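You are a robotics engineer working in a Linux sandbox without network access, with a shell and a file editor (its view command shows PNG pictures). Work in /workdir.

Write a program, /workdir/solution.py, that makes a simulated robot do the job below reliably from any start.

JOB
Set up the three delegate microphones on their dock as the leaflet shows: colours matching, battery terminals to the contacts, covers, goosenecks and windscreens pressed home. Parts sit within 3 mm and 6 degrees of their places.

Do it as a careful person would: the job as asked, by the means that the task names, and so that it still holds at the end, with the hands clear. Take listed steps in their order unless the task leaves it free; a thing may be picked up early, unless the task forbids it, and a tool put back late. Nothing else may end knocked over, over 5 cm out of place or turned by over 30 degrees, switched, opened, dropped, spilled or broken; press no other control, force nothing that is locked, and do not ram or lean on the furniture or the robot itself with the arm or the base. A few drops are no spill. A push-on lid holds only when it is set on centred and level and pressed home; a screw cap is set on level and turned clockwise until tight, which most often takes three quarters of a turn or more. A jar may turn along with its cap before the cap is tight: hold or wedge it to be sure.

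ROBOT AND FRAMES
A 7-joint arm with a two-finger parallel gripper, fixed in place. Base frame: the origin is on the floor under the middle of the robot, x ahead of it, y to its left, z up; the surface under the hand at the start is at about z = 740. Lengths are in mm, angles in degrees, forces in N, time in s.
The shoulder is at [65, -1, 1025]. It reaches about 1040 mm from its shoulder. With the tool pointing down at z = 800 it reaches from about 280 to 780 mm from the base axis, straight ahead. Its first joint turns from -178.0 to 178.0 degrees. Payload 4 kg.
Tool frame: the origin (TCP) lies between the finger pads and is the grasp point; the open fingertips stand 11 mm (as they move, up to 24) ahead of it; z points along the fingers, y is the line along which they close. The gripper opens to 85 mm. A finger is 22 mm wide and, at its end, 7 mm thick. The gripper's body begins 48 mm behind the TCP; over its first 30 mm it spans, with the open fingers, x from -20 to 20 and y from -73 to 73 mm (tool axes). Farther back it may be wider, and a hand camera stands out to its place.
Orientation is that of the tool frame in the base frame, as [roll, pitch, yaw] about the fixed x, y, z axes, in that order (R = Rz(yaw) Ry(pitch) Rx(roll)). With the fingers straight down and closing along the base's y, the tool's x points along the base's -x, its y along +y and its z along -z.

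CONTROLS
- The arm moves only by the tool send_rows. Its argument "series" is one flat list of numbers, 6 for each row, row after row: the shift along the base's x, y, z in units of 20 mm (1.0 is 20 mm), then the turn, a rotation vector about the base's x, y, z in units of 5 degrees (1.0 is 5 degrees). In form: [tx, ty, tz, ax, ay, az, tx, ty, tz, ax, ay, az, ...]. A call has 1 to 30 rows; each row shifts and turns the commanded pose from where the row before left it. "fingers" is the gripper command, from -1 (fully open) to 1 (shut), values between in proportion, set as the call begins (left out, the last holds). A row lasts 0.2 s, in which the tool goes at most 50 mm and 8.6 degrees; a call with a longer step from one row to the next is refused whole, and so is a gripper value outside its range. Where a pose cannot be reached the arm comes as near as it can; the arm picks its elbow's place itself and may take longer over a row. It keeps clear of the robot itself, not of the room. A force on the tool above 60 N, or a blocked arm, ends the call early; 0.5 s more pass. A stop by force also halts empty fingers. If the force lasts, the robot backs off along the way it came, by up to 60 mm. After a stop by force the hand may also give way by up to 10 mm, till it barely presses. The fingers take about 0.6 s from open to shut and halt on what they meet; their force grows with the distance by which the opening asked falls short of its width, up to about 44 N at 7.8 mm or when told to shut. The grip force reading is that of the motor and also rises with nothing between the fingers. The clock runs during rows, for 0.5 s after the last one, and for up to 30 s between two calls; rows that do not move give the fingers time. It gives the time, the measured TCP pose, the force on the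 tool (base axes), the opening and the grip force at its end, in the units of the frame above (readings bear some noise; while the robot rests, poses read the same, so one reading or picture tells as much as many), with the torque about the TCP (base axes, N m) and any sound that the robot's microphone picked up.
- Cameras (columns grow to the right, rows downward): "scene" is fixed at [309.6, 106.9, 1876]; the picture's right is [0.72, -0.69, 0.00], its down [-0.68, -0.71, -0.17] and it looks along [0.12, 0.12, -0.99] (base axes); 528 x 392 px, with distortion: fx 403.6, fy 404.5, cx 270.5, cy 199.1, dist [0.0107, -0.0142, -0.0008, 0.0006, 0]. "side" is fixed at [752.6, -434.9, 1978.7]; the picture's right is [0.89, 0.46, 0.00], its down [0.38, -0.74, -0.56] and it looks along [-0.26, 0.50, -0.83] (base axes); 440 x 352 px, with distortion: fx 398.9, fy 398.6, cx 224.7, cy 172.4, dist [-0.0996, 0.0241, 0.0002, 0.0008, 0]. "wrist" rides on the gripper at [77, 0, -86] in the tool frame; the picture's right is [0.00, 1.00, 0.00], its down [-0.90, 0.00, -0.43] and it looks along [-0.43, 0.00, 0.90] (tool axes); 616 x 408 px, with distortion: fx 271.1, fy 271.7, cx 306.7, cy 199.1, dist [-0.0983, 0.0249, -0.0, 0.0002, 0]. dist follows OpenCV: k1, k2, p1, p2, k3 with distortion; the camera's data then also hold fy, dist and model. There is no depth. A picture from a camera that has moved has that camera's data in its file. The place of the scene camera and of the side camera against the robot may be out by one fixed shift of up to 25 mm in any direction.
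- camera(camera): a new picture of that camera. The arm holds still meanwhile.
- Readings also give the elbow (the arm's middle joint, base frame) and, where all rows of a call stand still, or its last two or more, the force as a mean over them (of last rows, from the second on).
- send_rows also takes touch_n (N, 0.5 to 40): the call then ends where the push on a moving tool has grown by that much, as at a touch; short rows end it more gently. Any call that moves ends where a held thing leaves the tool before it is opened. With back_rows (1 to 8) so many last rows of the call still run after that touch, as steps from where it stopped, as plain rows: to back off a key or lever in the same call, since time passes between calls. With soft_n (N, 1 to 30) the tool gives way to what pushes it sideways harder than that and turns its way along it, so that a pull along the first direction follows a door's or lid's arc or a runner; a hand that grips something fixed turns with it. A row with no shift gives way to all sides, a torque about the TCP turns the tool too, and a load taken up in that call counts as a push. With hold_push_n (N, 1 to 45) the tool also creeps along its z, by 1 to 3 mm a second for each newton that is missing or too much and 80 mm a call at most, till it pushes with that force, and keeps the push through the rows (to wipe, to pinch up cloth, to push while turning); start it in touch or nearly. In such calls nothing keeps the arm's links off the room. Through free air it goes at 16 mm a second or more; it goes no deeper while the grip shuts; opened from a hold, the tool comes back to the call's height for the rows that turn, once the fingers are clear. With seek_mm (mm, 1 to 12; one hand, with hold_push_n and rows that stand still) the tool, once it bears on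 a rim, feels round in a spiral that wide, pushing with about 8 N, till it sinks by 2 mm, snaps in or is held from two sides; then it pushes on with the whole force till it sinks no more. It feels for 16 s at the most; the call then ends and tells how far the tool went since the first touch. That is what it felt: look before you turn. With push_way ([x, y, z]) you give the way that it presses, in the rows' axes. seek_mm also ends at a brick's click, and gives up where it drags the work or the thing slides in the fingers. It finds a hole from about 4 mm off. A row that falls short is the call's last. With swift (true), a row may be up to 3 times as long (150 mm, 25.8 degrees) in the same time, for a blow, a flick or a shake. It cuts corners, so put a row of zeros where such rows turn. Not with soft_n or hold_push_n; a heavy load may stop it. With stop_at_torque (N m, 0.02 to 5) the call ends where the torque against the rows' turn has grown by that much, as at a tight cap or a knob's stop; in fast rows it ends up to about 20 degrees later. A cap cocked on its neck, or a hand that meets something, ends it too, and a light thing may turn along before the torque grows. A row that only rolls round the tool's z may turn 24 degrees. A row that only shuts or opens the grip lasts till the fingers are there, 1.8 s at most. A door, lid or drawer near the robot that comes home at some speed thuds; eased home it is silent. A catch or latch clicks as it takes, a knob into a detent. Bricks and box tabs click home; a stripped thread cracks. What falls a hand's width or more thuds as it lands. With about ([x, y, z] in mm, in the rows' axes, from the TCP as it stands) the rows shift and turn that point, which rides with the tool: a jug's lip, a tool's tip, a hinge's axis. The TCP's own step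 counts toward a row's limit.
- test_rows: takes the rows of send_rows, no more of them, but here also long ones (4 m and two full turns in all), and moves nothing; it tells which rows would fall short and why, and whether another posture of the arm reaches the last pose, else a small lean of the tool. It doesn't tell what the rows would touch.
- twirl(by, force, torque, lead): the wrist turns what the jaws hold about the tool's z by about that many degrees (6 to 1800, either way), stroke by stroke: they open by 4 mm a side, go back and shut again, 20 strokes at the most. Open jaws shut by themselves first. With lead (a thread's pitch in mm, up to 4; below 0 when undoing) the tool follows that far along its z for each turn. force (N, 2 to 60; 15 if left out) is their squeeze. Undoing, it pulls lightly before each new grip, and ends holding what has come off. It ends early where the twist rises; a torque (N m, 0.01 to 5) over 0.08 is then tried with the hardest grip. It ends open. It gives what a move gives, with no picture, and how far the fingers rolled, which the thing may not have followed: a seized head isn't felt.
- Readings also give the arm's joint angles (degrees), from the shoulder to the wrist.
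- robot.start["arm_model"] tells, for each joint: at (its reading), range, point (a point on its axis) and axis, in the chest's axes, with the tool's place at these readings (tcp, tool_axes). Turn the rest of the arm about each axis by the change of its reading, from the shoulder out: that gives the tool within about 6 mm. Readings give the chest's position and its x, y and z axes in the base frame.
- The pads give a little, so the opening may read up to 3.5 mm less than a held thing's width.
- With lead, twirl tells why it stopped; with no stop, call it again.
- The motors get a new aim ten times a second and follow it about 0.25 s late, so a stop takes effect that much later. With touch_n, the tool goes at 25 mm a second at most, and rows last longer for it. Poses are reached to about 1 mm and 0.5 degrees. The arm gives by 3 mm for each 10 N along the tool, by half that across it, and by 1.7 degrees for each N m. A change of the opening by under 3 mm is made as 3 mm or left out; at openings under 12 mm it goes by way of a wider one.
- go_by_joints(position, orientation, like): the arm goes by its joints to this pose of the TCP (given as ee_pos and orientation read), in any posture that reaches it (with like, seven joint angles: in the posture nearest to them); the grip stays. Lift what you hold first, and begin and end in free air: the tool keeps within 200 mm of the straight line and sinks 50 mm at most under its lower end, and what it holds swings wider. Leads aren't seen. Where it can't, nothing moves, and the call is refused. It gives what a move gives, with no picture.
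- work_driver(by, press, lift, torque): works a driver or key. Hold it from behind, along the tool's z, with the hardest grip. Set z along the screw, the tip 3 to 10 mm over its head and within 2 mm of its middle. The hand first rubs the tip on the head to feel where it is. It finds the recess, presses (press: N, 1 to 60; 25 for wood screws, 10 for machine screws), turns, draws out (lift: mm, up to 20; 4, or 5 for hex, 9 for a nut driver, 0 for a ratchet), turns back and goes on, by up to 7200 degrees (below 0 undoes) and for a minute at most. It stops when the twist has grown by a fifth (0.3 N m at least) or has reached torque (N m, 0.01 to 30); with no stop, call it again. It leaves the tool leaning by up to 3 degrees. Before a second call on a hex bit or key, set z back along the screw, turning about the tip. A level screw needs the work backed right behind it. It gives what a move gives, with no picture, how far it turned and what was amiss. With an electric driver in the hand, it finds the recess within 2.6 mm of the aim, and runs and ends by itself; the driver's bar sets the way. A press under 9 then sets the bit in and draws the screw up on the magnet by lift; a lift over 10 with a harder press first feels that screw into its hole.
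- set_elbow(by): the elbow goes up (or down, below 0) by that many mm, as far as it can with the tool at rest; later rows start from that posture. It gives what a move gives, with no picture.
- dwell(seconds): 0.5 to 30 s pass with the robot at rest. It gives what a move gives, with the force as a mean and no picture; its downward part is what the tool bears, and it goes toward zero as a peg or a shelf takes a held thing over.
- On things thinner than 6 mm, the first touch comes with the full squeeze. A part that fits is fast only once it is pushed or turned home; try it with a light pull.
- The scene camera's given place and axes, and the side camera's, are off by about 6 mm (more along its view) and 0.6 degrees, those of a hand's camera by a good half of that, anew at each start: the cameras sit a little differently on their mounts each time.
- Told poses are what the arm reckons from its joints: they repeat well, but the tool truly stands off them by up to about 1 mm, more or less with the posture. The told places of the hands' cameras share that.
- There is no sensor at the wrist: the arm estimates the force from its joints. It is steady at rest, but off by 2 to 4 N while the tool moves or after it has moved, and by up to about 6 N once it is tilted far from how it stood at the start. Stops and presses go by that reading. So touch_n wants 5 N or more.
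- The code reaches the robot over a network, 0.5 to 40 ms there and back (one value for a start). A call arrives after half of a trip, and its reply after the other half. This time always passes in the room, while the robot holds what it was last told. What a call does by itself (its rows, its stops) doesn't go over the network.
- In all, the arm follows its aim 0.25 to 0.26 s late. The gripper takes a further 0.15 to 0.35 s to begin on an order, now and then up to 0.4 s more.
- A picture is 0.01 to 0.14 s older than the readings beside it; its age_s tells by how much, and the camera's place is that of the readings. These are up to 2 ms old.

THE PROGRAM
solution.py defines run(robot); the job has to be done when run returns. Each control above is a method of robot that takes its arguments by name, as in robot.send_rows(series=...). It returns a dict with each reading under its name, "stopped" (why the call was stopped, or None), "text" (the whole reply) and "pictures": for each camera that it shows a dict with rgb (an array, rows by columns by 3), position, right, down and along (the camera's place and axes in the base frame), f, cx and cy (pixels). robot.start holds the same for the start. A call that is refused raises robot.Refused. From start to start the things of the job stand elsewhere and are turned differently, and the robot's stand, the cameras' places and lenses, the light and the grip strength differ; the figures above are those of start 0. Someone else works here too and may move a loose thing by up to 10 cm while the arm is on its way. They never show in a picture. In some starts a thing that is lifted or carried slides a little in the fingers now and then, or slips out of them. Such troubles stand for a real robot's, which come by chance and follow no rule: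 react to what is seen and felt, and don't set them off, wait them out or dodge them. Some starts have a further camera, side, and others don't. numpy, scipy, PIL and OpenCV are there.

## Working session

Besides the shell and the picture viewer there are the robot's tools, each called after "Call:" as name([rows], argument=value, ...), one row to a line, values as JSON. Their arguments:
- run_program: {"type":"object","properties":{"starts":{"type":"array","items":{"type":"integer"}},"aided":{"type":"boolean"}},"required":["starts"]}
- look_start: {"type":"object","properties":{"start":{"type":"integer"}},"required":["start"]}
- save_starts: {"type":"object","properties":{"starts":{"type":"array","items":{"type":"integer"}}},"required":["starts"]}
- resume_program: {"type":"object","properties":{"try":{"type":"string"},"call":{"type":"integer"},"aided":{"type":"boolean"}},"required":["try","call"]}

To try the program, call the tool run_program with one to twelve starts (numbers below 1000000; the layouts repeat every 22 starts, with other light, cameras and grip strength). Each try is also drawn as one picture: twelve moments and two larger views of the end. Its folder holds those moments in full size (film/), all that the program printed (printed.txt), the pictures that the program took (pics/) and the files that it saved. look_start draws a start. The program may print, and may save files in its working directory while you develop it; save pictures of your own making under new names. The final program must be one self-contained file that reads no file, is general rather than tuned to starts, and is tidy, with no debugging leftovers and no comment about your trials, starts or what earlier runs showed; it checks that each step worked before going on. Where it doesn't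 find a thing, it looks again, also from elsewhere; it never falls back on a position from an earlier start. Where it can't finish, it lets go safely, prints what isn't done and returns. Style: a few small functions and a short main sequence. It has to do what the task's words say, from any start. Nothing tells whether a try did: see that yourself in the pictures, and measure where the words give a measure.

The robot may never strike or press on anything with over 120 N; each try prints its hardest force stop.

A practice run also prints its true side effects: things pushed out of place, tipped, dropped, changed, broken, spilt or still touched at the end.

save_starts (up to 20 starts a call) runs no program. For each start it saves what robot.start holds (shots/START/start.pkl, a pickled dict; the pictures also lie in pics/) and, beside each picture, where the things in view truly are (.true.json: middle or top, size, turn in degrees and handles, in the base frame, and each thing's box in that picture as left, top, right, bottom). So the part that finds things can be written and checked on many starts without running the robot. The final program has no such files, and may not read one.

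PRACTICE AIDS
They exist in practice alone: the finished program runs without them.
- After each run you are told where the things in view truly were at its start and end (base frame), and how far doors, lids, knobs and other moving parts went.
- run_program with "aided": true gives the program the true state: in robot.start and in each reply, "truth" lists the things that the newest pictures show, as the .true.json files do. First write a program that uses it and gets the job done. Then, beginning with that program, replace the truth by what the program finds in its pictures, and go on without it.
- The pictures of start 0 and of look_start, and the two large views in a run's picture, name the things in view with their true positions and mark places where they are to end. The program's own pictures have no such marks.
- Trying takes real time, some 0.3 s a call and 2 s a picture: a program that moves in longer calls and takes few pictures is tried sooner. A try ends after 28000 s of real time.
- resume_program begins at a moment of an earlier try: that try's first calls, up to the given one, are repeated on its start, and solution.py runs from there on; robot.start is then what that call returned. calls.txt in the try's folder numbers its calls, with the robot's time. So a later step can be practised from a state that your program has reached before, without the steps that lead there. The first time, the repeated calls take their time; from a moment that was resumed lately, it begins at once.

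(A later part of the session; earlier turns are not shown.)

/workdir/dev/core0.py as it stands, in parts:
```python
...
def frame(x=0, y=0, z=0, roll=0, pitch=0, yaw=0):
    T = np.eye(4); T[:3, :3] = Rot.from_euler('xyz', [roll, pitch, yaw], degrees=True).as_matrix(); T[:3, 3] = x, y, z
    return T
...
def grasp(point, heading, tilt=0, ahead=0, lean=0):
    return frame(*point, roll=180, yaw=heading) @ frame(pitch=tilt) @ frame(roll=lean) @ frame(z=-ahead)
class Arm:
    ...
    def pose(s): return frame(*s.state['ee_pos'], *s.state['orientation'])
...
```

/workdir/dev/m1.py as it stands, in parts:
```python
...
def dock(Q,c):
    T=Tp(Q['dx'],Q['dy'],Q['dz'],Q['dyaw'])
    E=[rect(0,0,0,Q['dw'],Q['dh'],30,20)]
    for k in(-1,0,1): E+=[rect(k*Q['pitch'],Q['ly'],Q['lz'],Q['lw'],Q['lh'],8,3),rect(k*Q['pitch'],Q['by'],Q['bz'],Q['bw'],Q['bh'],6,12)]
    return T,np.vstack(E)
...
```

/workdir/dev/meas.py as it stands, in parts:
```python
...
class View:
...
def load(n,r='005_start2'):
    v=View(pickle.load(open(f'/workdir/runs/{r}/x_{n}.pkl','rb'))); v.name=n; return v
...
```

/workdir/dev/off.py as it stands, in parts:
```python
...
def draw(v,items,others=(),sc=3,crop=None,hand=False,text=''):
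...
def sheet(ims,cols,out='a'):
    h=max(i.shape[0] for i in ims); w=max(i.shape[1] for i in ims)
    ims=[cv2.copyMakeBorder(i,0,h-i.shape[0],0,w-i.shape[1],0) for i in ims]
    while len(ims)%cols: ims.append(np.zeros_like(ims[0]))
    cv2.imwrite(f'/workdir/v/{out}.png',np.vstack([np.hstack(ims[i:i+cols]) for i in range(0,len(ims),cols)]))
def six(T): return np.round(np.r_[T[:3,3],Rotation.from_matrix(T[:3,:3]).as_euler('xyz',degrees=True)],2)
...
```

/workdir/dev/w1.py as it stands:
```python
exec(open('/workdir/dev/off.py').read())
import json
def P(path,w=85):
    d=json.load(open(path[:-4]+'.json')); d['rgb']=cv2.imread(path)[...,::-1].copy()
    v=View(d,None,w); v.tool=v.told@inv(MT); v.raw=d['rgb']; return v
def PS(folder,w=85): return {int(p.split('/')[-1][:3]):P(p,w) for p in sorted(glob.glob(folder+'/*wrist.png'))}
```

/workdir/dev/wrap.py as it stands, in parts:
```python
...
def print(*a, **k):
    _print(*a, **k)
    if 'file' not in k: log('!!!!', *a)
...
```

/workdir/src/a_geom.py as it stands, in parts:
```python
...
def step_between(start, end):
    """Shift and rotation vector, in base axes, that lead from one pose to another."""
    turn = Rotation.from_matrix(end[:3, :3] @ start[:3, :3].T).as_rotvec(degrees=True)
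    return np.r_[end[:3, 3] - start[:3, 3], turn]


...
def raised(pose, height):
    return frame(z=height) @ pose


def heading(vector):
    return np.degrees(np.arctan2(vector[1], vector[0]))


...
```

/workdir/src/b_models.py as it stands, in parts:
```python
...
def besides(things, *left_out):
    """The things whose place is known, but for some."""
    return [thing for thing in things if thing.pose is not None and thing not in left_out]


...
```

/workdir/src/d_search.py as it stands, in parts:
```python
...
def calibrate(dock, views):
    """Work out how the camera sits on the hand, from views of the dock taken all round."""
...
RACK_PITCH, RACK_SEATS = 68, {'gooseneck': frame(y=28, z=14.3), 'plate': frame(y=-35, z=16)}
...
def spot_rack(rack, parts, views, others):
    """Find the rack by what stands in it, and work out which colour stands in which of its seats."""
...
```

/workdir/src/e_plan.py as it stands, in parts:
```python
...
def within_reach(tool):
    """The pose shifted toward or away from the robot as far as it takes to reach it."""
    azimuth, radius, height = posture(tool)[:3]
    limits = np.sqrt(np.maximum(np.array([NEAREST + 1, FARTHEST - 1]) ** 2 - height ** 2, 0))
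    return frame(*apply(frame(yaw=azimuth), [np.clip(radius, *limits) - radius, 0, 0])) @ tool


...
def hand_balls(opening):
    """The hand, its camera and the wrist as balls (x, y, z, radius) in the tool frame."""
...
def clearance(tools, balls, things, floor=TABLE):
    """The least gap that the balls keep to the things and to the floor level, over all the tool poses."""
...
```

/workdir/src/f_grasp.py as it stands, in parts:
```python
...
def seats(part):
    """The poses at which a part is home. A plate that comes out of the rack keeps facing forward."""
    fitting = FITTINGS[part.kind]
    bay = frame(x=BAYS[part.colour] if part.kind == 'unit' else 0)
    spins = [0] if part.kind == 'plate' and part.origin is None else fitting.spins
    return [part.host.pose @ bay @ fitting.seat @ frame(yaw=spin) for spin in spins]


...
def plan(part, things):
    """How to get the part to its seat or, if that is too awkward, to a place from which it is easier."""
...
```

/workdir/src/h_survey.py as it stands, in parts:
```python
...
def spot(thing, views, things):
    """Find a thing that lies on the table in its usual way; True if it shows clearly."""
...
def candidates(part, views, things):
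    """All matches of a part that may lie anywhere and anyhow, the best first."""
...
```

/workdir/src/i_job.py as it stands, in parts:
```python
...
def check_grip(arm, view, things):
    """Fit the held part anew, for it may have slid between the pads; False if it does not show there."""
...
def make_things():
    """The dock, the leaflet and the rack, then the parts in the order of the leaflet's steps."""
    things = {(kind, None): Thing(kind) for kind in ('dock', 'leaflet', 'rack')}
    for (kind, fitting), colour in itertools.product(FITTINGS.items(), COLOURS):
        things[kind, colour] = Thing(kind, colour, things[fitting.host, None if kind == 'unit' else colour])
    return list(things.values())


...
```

View /workdir/v/a.png

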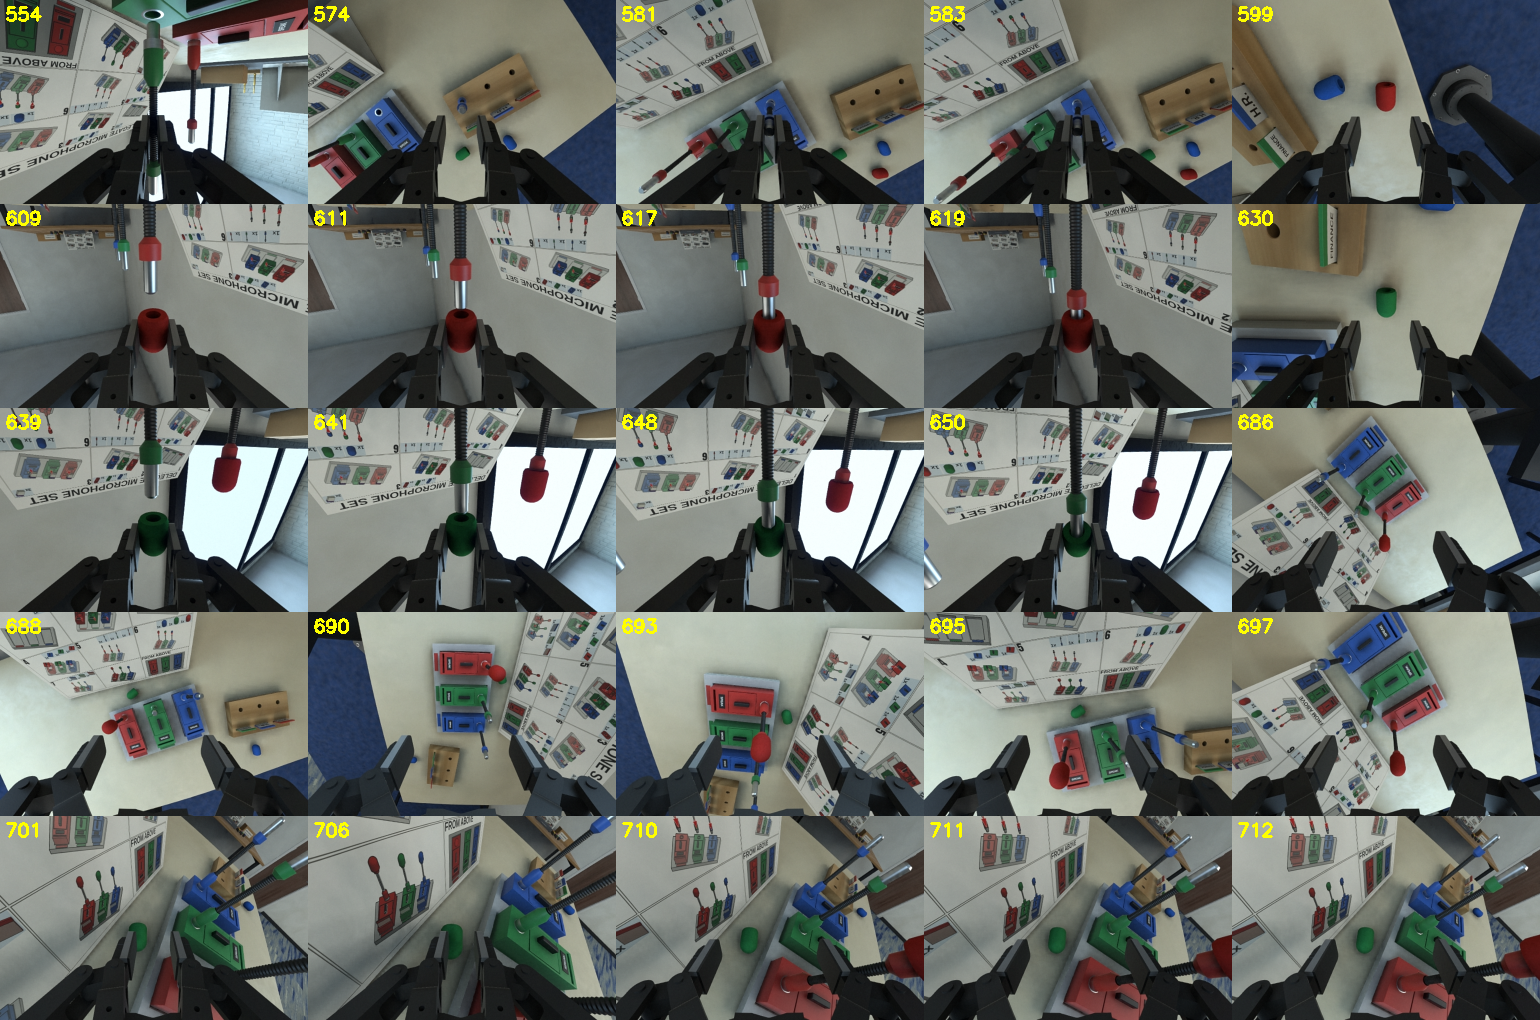

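View /workdir/runs/041_start3313/film.png

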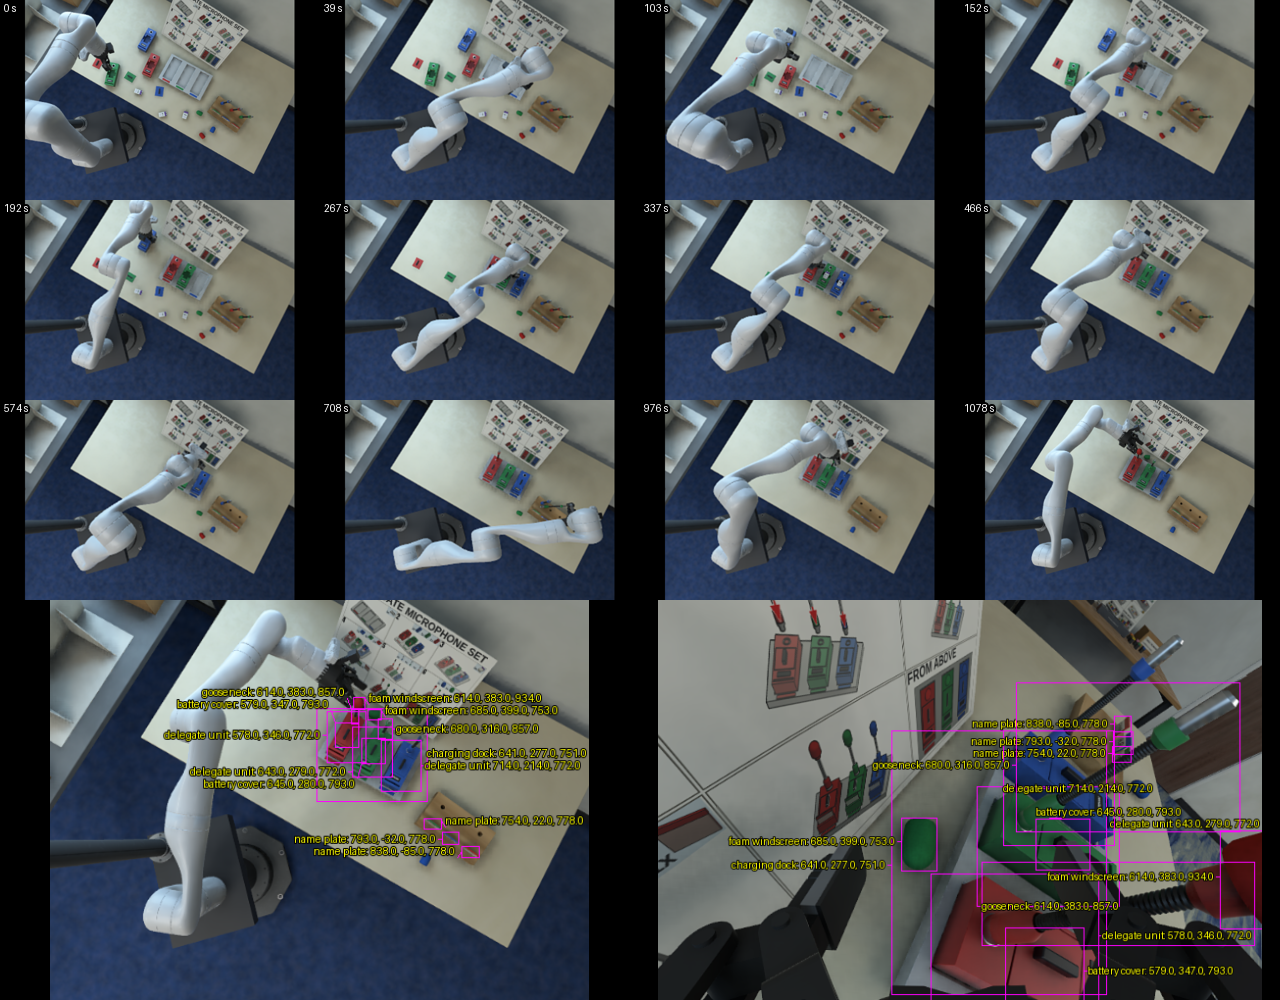

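```bash
cd /workdir; python - <<'E'
import cv2,numpy as np
ims=[]
for k in (609,611,617,619,639,641,648,650):
    im=cv2.imread(f'/workdir/keep/p3313/{k}_wrist.png')[130:330,237:377]; im=cv2.resize(im,None,fx=2.7,fy=2.7,interpolation=cv2.INTER_CUBIC); im=np.uint8(255*(im/255)**.6); cv2.putText(im,str(k),(5,20),0,.6,(0,255,255),2); ims.append(im)
cv2.imwrite('/workdir/v/a.png',np.vstack([np.hstack(ims[:4]),np.hstack(ims[4:])]))
E
cat > dev/w4.py <<'E'
exec(open('/workdir/dev/w1.py').read())
vs=PS('/workdir/keep/p3313'); things=make_things(); dock=things[0]; ks=sorted(vs)[1:]
views=[vs[k] for k in ks[:6]]; close=[vs[k] for k in ks[6:9]]
print(spot(dock,views,things),six(dock.pose))
for i in range(1): print(calibrate(dock,close),six(View.mount),six(dock.pose))
views+=close
spot(things[1],views,things); print(six(things[1].pose))
spot_rack(things[2],[t for t in things if t.kind in RACK_SEATS],views,besides(things))
for t in things[3:]:
    if t.kind not in ('plate','windscreen') or str(t)=='windscreen (red)': t.pose=seats(t)[0]; t.done=True
pickle.dump(([t.pose for t in things],View.mount),open('/workdir/keep/s3313.pkl','wb'))
w=[t for t in things if str(t)=='windscreen (green)'][0]
w.pose=frame(685,399,753)@frame(pitch=90)
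f=candidates(w,[vs[k] for k in (693,695,697)],things)[0]; print(f.score,six(f.pose)); w.pose=f.pose
pickle.dump(([t.pose for t in things],View.mount),open('/workdir/keep/s3313.pkl','wb'))
m=plan(w,things); print(m.cost,m.host,m.grasp.opening,six(m.grasp.tool),six(m.target@inv(m.grasp.in_hand)))
for k in (701,706,710): print(k,six(vs[k].tool))
E
OMP_NUM_THREADS=1 OPENBLAS_NUM_THREADS=1 python dev/w4.py
```

```text
True [643.11 278.11 739.97   0.05  -0.   -43.88]
0.6877756773787019 [ 0.82  0.34  4.68  0.27 -0.14  0.09] [641.18 277.79 740.01   0.05  -0.   -44.09]
[702.98 437.41 739.35   0.08   0.13 -49.28]
1.317125055870808 [ 702.39  394.5   752.75 -178.78   90.    -21.74]Traceback (most recent call last):
  File "/workdir/dev/w4.py", line 16, in <module>
    m=plan(w,things); print(m.cost,m.host,m.grasp.opening,six(m.grasp.tool),six(m.target@inv(m.grasp.in_hand)))
  File "<string>", line 985, in plan
  File "<string>", line 964, in stages
  File "<string>", line 947, in free_spots
TypeError: 'NoneType' object is not subscriptable
```

View /workdir/v/a.png

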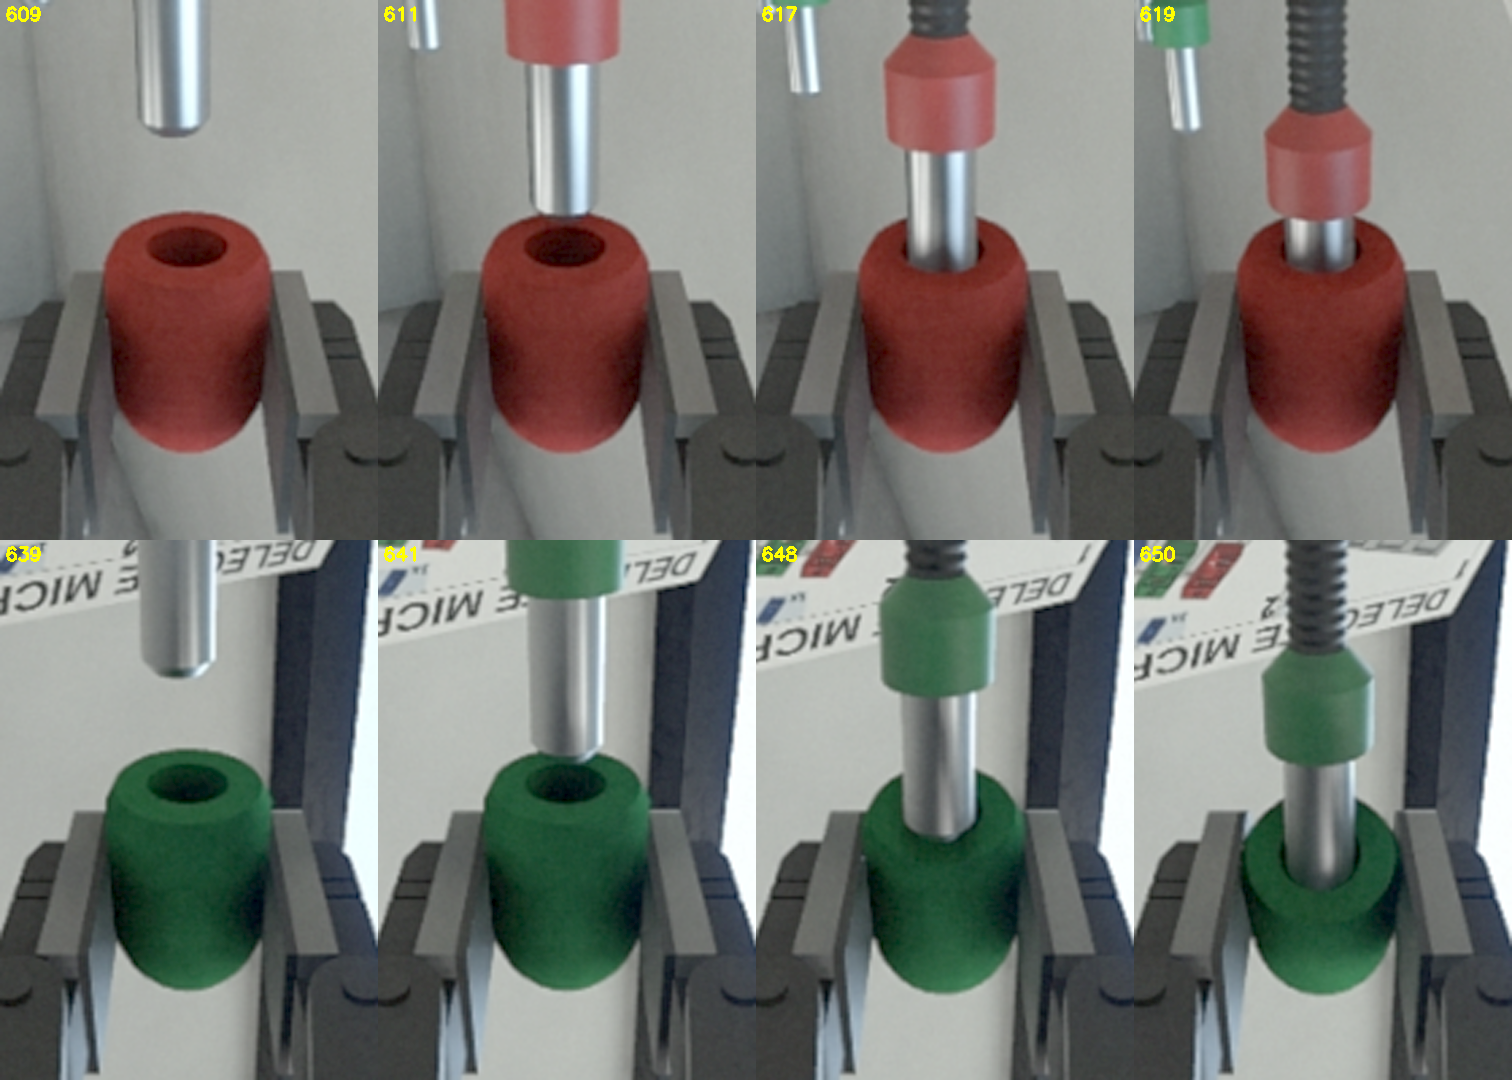

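```bash
cd /workdir; cat > dev/w5.py <<'E'
exec(open('/workdir/dev/w1.py').read())
vs=PS('/workdir/keep/p3313',24); things=make_things()
poses,View.mount=pickle.load(open('/workdir/keep/s3313.pkl','rb'))
for t,p in zip(things,poses): t.pose=p
for t in things: t.found_at=t.centre if t.pose is not None else np.array([300,300,740.])
for i,p in enumerate([(134,510),(638,-93),(208,411),(472,566)]): things[3+i].found_at=np.array([*p,740.])
w=[t for t in things if str(t)=='windscreen (green)'][0]
E
cat > dev/w6.py <<'E'
exec(open('/workdir/dev/w5.py').read())
m=plan(w,things); print(m.cost,m.host,m.grasp.opening,six(m.grasp.tool),six(m.target@inv(m.grasp.in_hand)))
for k in (701,706,710): print(k,six(vs[k].tool))
def who(tools,balls): return [(str(t),round(clearance(tools,balls,[t],-np.inf),1)) for t in besides(things,w) if clearance(tools,balls,[t],-np.inf)<10]
for k,op in ((701,m.grasp.opening),(706,24),(710,35),(710,85)):
    print(k,op)
    for h in (0,25,50,75,100,150,200,250,300): 
        T=within_reach(raised(vs[k].tool,h)); print('  ',h,six(T)[:3],who([T],hand_balls(op)))
E
OMP_NUM_THREADS=1 OPENBLAS_NUM_THREADS=1 python dev/w6.py
```

```text
17.091101193991356 None 43 [684.29 399.21 768.21 180.   -10.    67.04] [476.14 225.76 768.44 180.     5.    30.  ]
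701 [651.44 431.54 822.63 133.39 -46.43  14.5 ]
706 [664.1  417.25 792.97 133.53 -46.79  16.59]
710 [647.24 430.94 844.87 133.53 -46.75  16.59]
701 43
   0 [651.44 431.54 822.63] []
   25 [651.44 431.54 847.63] []
   50 [651.44 431.54 872.63] []
   75 [651.44 431.54 897.63] [('windscreen (red)', np.float64(9.9))]
   100 [651.44 431.54 922.63] []
   150 [650.6  430.21 972.63] []
   200 [ 646.16  423.18 1022.63] []
   250 [ 639.76  413.06 1072.63] []
   300 [ 631.31  399.68 1122.63] []
706 24
   0 [664.1  417.25 792.97] [('gooseneck (red)', np.float64(1.2))]
   25 [664.1  417.25 817.97] [('gooseneck (red)', np.float64(1.6))]
   50 [664.1  417.25 842.97] [('gooseneck (red)', np.float64(2.0)), ('windscreen (red)', np.float64(2.8))]
   75 [664.1  417.25 867.97] [('gooseneck (red)', np.float64(3.4)), ('windscreen (red)', np.float64(-3.2))]
   100 [664.1  417.25 892.97] [('gooseneck (red)', np.float64(6.6)), ('windscreen (red)', np.float64(-0.9))]
   150 [664.1  417.25 942.97] []
   200 [664.1  417.25 992.97] []
   250 [ 664.1   417.25 1042.97] []
   300 [ 657.83  407.81 1092.97] []
710 35
   0 [647.24 430.94 844.87] []
   25 [647.24 430.94 869.87] []
   50 [647.24 430.94 894.87] []
   75 [647.24 430.94 919.87] []
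   100 [647.24 430.94 944.87] []
   150 [647.24 430.94 994.87] []
   200 [ 646.81  430.25 1044.87] []
   250 [ 639.61  418.69 1094.87] []
   300 [ 630.33  403.76 1144.87] []
710 85
   0 [647.24 430.94 844.87] [('gooseneck (red)', np.float64(0.2)), ('windscreen (red)', np.float64(9.1))]
   25 [647.24 430.94 869.87] [('gooseneck (red)', np.float64(0.6)), ('windscreen (red)', np.float64(-1.2))]
   50 [647.24 430.94 894.87] [('gooseneck (red)', np.float64(1.8)), ('windscreen (red)', np.float64(-4.5))]
   75 [647.24 430.94 919.87] [('gooseneck (red)', np.float64(7.5)), ('windscreen (red)', np.float64(-2.1))]
   100 [647.24 430.94 944.87] []
   150 [647.24 430.94 994.87] []
   200 [ 646.81  430.25 1044.87] []
   250 [ 639.61  418.69 1094.87] []
   300 [ 630.33  403.76 1144.87] []
```

```bash
cd /workdir; cat > dev/w7.py <<'E'
exec(open('/workdir/dev/w5.py').read())
class A:
    edge_on=False
    def hold(s,p,ih): s.held,s.in_hand,p.pose=p,ih,s.pose@ih
ims=[]
for name,ks in (('red',(609,611,617,619)),('green',(639,641,648,650))):
    w=[t for t in things if str(t)==f'windscreen ({name})'][0]
    a=A(); a.pose=vs[ks[0]].tool; w.origin=frame(pitch=90)
    s=seats(w)[0]; a.hold(w,inv(a.pose)@raised(s,44)@frame(yaw=heading(inv(s)[:3,:3]@a.pose[:3,1])-90))
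    for k in (ks[0],)*3+ks:
        a.pose=vs[k].tool; a.hold(w,a.in_hand); before=w.pose
        r=check_grip(a,vs[k],things); print(k,r,six(inv(s)@w.pose),step_between(before,w.pose))
        class G: shape=w.gripped
        ims.append(draw(vs[k],[(G,w.pose)],sc=3,crop=360,text=str(k)))
sheet(ims[3:7]+ims[10:],4)
E
OMP_NUM_THREADS=1 OPENBLAS_NUM_THREADS=1 python dev/w7.py
```

```text
609 True [ 4.67  3.24 44.7   0.17 -0.01 20.17] [ 5.58 -0.95  0.7   0.15 -0.08  0.02]
609 True [ 4.23  3.24 44.44  0.24  0.02 20.17] [-0.31  0.31 -0.26  0.08 -0.    0.  ]
609 True [ 3.82  3.18 44.19  0.27  0.14 20.18] [-0.33  0.24 -0.25  0.08  0.1   0.  ]
609 True [ 3.45  3.12 43.97  0.28  0.29 20.18] [-0.31  0.21 -0.22  0.07  0.14  0.  ]
611 True [ 1.87  1.25 30.56  0.16 -0.13 20.16] [-1.71  1.13 -1.28  0.07  0.56 -0.01]
617 True [ 1.39  1.59 17.75  0.08 -0.11 20.17] [-0.16  0.28 -0.11 -0.08 -0.01 -0.01]
619 True [ 1.18  1.36  7.45  0.03 -0.11 20.17] [-0.1   0.08 -0.11 -0.05  0.03 -0.  ]
639 True [ -0.77  -0.92  42.37  -0.08   0.55 120.43] [-1.21 -0.15 -1.63 -0.56  0.06 -0.02]
639 True [ -0.77  -0.97  42.4   -0.19   0.72 120.43] [-0.04 -0.03  0.03 -0.18 -0.07 -0.  ]
639 True [ -0.74  -0.99  42.39  -0.28   0.77 120.42] [ 0.01 -0.04 -0.01 -0.07 -0.07 -0.  ]
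639 True [ -0.72  -0.99  42.38  -0.35   0.77 120.42] [ 0.01 -0.01 -0.   -0.02 -0.07 -0.  ]
641 True [ -0.84   0.49  30.12  -0.41   0.43 120.46] [-0.03 -0.12 -0.09 -0.14  0.   -0.  ]
648 True [ -0.98   0.5   18.35  -0.41   0.65 120.42] [-0.08 -0.3   0.28 -0.18  0.05  0.  ]
650 True [ -1.11   0.42   8.75  -0.34   0.46 120.42] [-0.07 -0.01  0.02  0.15  0.01  0.01]
```

View /workdir/v/a.png

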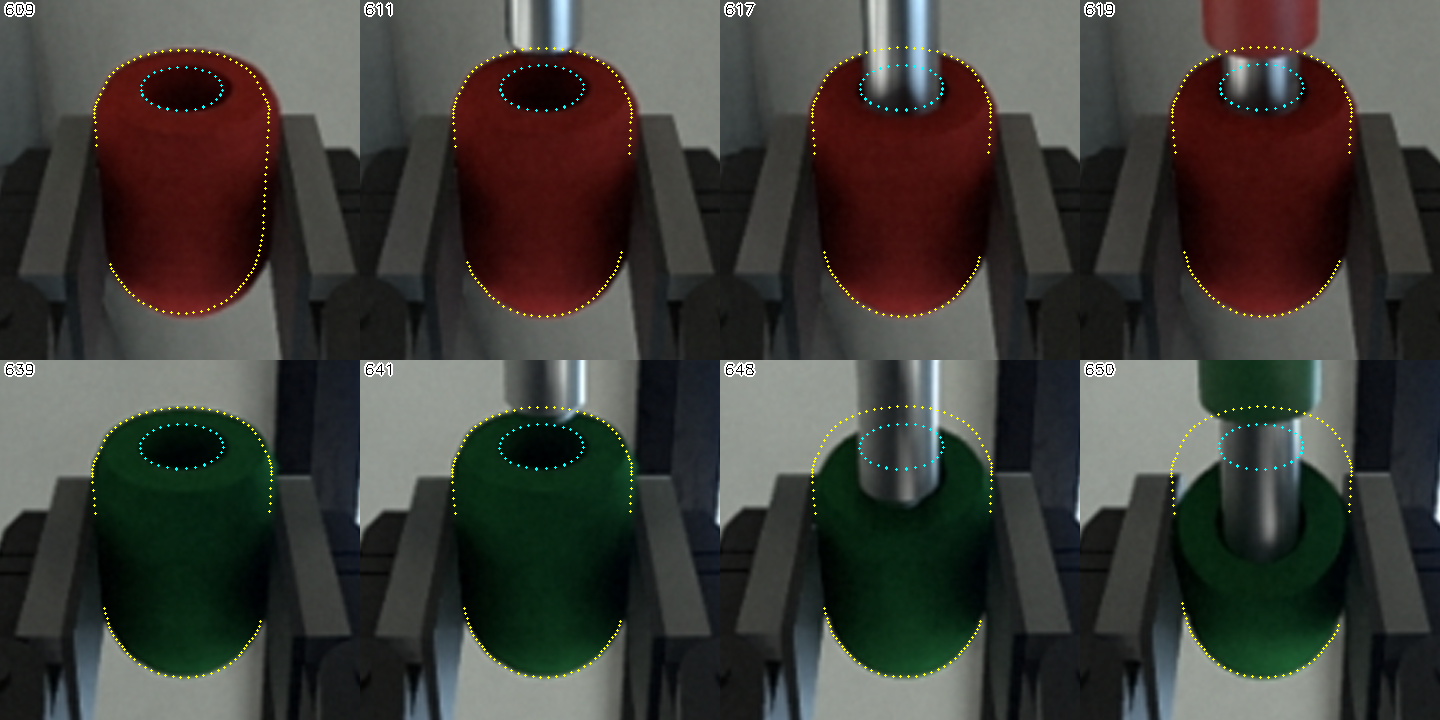

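```bash
cd /workdir; ls -d runs/0[0-2]*/ | wc -l; ls runs/02*/log.txt | wc -l; for r in 015 016 017 018 019 020 021 022 028; do echo $r $(ls -d runs/$r* | wc -l) $(ls runs/$r*/v*.pkl 2>/dev/null | wc -l) $(cat runs/$r*/log.txt 2>/dev/null | grep -c "!!!! windscreen"); done; grep -h "!!!! windscreen" runs/*/log.txt | sed 's/(.*)//' | sort | uniq -c; grep -l "!!!! windscreen.*\(not home\|not go in\|pushed out\)" runs/*/log.txt; sed -n '/===== windscreen (red)/,/===== windscreen (green)/p' runs/028_start43/log.txt | cut -c1-130
```

```text
127
19
015 8 1725 24
016 6 890 20
017 10 912 14
018 0 0 0
019 0 0 0
020 1 0 0
021 4 302 1
022 6 635 2
028 6 859 0
     18 !!!! windscreen  it slipped out of the fingers
     55 !!!! windscreen : a place is out of reach
     14 !!!! windscreen : forced drop
      3 !!!! windscreen : it does not show in the fingers
      1 !!!! windscreen : it is not home
      3 !!!! windscreen : it is not where it was
      3 !!!! windscreen : it slipped out of the fingers
      2 !!!! windscreen : it was pushed out of the fingers
      1 !!!! windscreen : the fingers did not close on it
     13 !!!! windscreen : there is no way to take it
runs/014_start39/log.txt
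runs/015_start41/log.txt
===== windscreen (red) call 333 cpu 97
PLAN windscreen (red) cost 4.3 gooseneck (red) axis 1 (0, 0, 18.5) open 46 tool [584.0, 48.8, 766.5, -180.0, 0.0, -132.7] -> [583.
  #334 send n1 d[0.0, 0.0, 0.0] {'fingers': -0.08235294117647052} t594.9 p[445.0, 376.9, 1001.8][179.5, -9.9, 54.2] F[1.4, -1.0, -
  #335 send n30 d[139.0, -328.1, -170.3] {} t601.6 p[584.1, 48.3, 831.3][180.0, 0.1, -132.7] F[0.0, 0.7, 0.0] w46.3/0.1 q[32, 49, 
  #336 send n1 d[0.0, 0.0, 0.0] {} t602.3 p[584.0, 48.6, 831.6][-180.0, 0.2, -132.6] F[0.0, 0.5, 0.1] w46.3/0.1 q[32, 49, 48, 88, 
  #337 set_ n0 d[0.0, 0.0, 0.0] {'by': 200} t604.0 p[584.0, 48.7, 831.8][-179.9, 0.2, -132.6] F[0.3, -0.3, -2.4] w46.3/0.1 q[16, 4
  #338 LOOK v53
  RECOG windscreen (red) True 0.45 moved [-0.6, -0.1, 0.1, -0.0, 0.0, -0.5]
  #339 send n1 d[-0.4, -0.1, -0.2] {} t604.8 p[584.0, 48.5, 831.9][-180.0, 0.2, -133.1] F[-0.3, 1.0, -1.8] w46.3/0.0 q[17, 43, 19,
  #340 send n14 d[-0.4, 0.1, -65.3] {'touch_n': 10} t608.3 p[584.1, 49.2, 765.6][-179.8, -0.2, -133.1] F[0.7, 0.3, 0.0] w46.3/0.0 
  #341 send n1 d[0.0, 0.0, 0.0] {'fingers': 0.43529411764705883} t609.4 p[583.7, 49.3, 765.4][-179.8, -0.3, -133.1] F[0.2, 0.1, -0
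  #342 send n2 d[0.0, 0.0, 25.0] {} t610.4 p[583.4, 48.8, 790.6][-179.8, -0.2, -133.1] F[0.7, 2.7, -0.6] w24.0/1.0 q[17, 46, 19, 8
  #343 send n25 d[0.2, 185.3, 187.4] {} t615.9 p[584.3, 233.9, 977.4][169.6, 90.0, -96.2] F[-1.0, -1.0, -0.9] w24.0/0.9 q[-22, 64,
  #344 LOOK v54
  GRIP windscreen (red) True score 1.12 sup 1.12 moved [-0.8, -0.5, 0.5, -0.3, 0.0, -0.0]
  HOST True moved [-0.5, -0.2, 0.4, 0.2, -0.1, 0.0]
  #345 send n2 d[-0.9, 0.0, -13.5] {} t617.2 p[583.3, 233.9, 964.5][-157.7, 89.9, -62.9] F[1.7, -1.2, 1.3] w24.0/1.0 q[-21, 66, -2
  #346 LOOK v55
  GRIP windscreen (red) True score 1.17 sup 1.17 moved [-0.2, 0.4, -0.3, -0.1, -0.1, -0.0]
  HOST True moved [-0.6, -0.1, -0.6, 0.0, 0.1, 0.0]
  #347 send n3 d[0.2, -0.4, -3.8] {} t618.7 p[583.7, 234.2, 960.1][-36.9, 89.7, 57.8] F[0.5, -1.3, 0.6] w24.0/1.1 q[-21, 66, -25, 
  #348 send n3 d[-0.3, -0.8, 0.5] {} t619.8 p[583.3, 232.7, 960.5][-37.7, 89.7, 57.0] F[0.8, 1.6, 0.4] w24.0/0.7 q[-22, 66, -25, 8
  #349 send n3 d[0.1, 0.7, 0.1] {} t620.9 p[583.6, 233.8, 961.2][-41.0, 89.7, 53.7] F[0.6, 0.0, 0.3] w24.0/1.4 q[-21, 66, -25, 82,
  #350 send n3 d[-0.2, -0.4, -0.6] {} t622.0 p[583.6, 233.4, 959.8][-35.9, 89.7, 58.8] F[-1.0, 1.6, 0.3] w24.0/0.8 q[-21, 66, -25,
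  BROUGHT miss [-0.17, -0.0, 0.82, 0.17, 0.06, -0.34]
  #351 send n7 d[0.0, 0.0, -9.5] {'touch_n': 8} t623.9 p[583.4, 233.2, 950.6][-39.5, 89.7, 55.2] F[-1.4, -0.8, -0.9] w24.0/0.5 q[-
  FELT windscreen (red) False off seat [-0.0, -0.2, 17.0]
  #352 LOOK v56
  GRIP windscreen (red) True score 0.97 sup 0.97 moved [0.2, -0.1, 0.4, -0.3, -0.1, -0.0]
  #353 send n7 d[0.0, 0.0, -9.5] {'touch_n': 8} t626.2 p[583.5, 233.4, 940.3][-38.2, 89.7, 56.5] F[-1.3, 1.2, 0.9] w24.0/0.7 q[-21
  FELT windscreen (red) False off seat [0.2, -0.1, 7.0]
  #354 LOOK v57
  GRIP windscreen (red) True score 1.00 sup 1.00 moved [-0.1, 0.0, 0.1, 0.0, -0.0, -0.0]
  #355 send n1 d[0.0, 0.0, 0.0] {'fingers': 0.17647058823529416} t627.6 p[583.5, 233.4, 940.4][-38.5, 89.7, 56.2] F[-1.4, 1.1, 0.8
  #356 send n5 d[2.0, -24.9, 39.9] {} t629.2 p[585.1, 207.7, 980.6][-52.8, 89.8, 41.9] F[-1.4, 0.1, -0.8] w34.8/0.1 q[-24, 64, -24
  #357 send n1 d[0.0, 0.0, 0.0] {'fingers': 1.0} t630.5 p[585.1, 207.7, 980.6][-51.3, 89.8, 43.4] F[-1.6, -0.2, -1.0] w0.0/32.7 q[
  #358 send n28 d[-3.7, 38.0, 24.6] {} t636.6 p[581.6, 246.5, 1006.1][-179.8, 0.1, -44.9] F[0.0, 0.4, -1.9] w0.0/32.9 q[23, 39, -4
  #359 send n25 d[0.0, 0.0, -36.0] {'touch_n': 8} t642.1 p[581.0, 246.9, 975.9][-179.5, 0.0, -44.9] F[-1.0, -1.1, 4.8] w0.0/30.8 q
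  #360 send n4 d[0.0, 0.0, 0.0] {} t643.4 p[581.1, 247.0, 975.9][-179.5, 0.0, -44.9] F[-0.6, -1.0, 4.7] w0.0/30.9 q[23, 40, -4, 62
  PRESSED True
  #361 send n4 d[0.0, 0.0, 45.0] {} t644.7 p[580.6, 246.4, 1015.9][-179.7, 0.1, -44.9] F[0.7, 0.7, -2.2] w0.0/32.8 q[23, 39, -4, 5
  HEIGHT windscreen (red) 0.7
  HOME windscreen (red) True 
===== windscreen (green) call 361 cpu 98ls: cannot access 'runs/018*': No such file or directory
ls: cannot access 'runs/019*': No such file or directory
```

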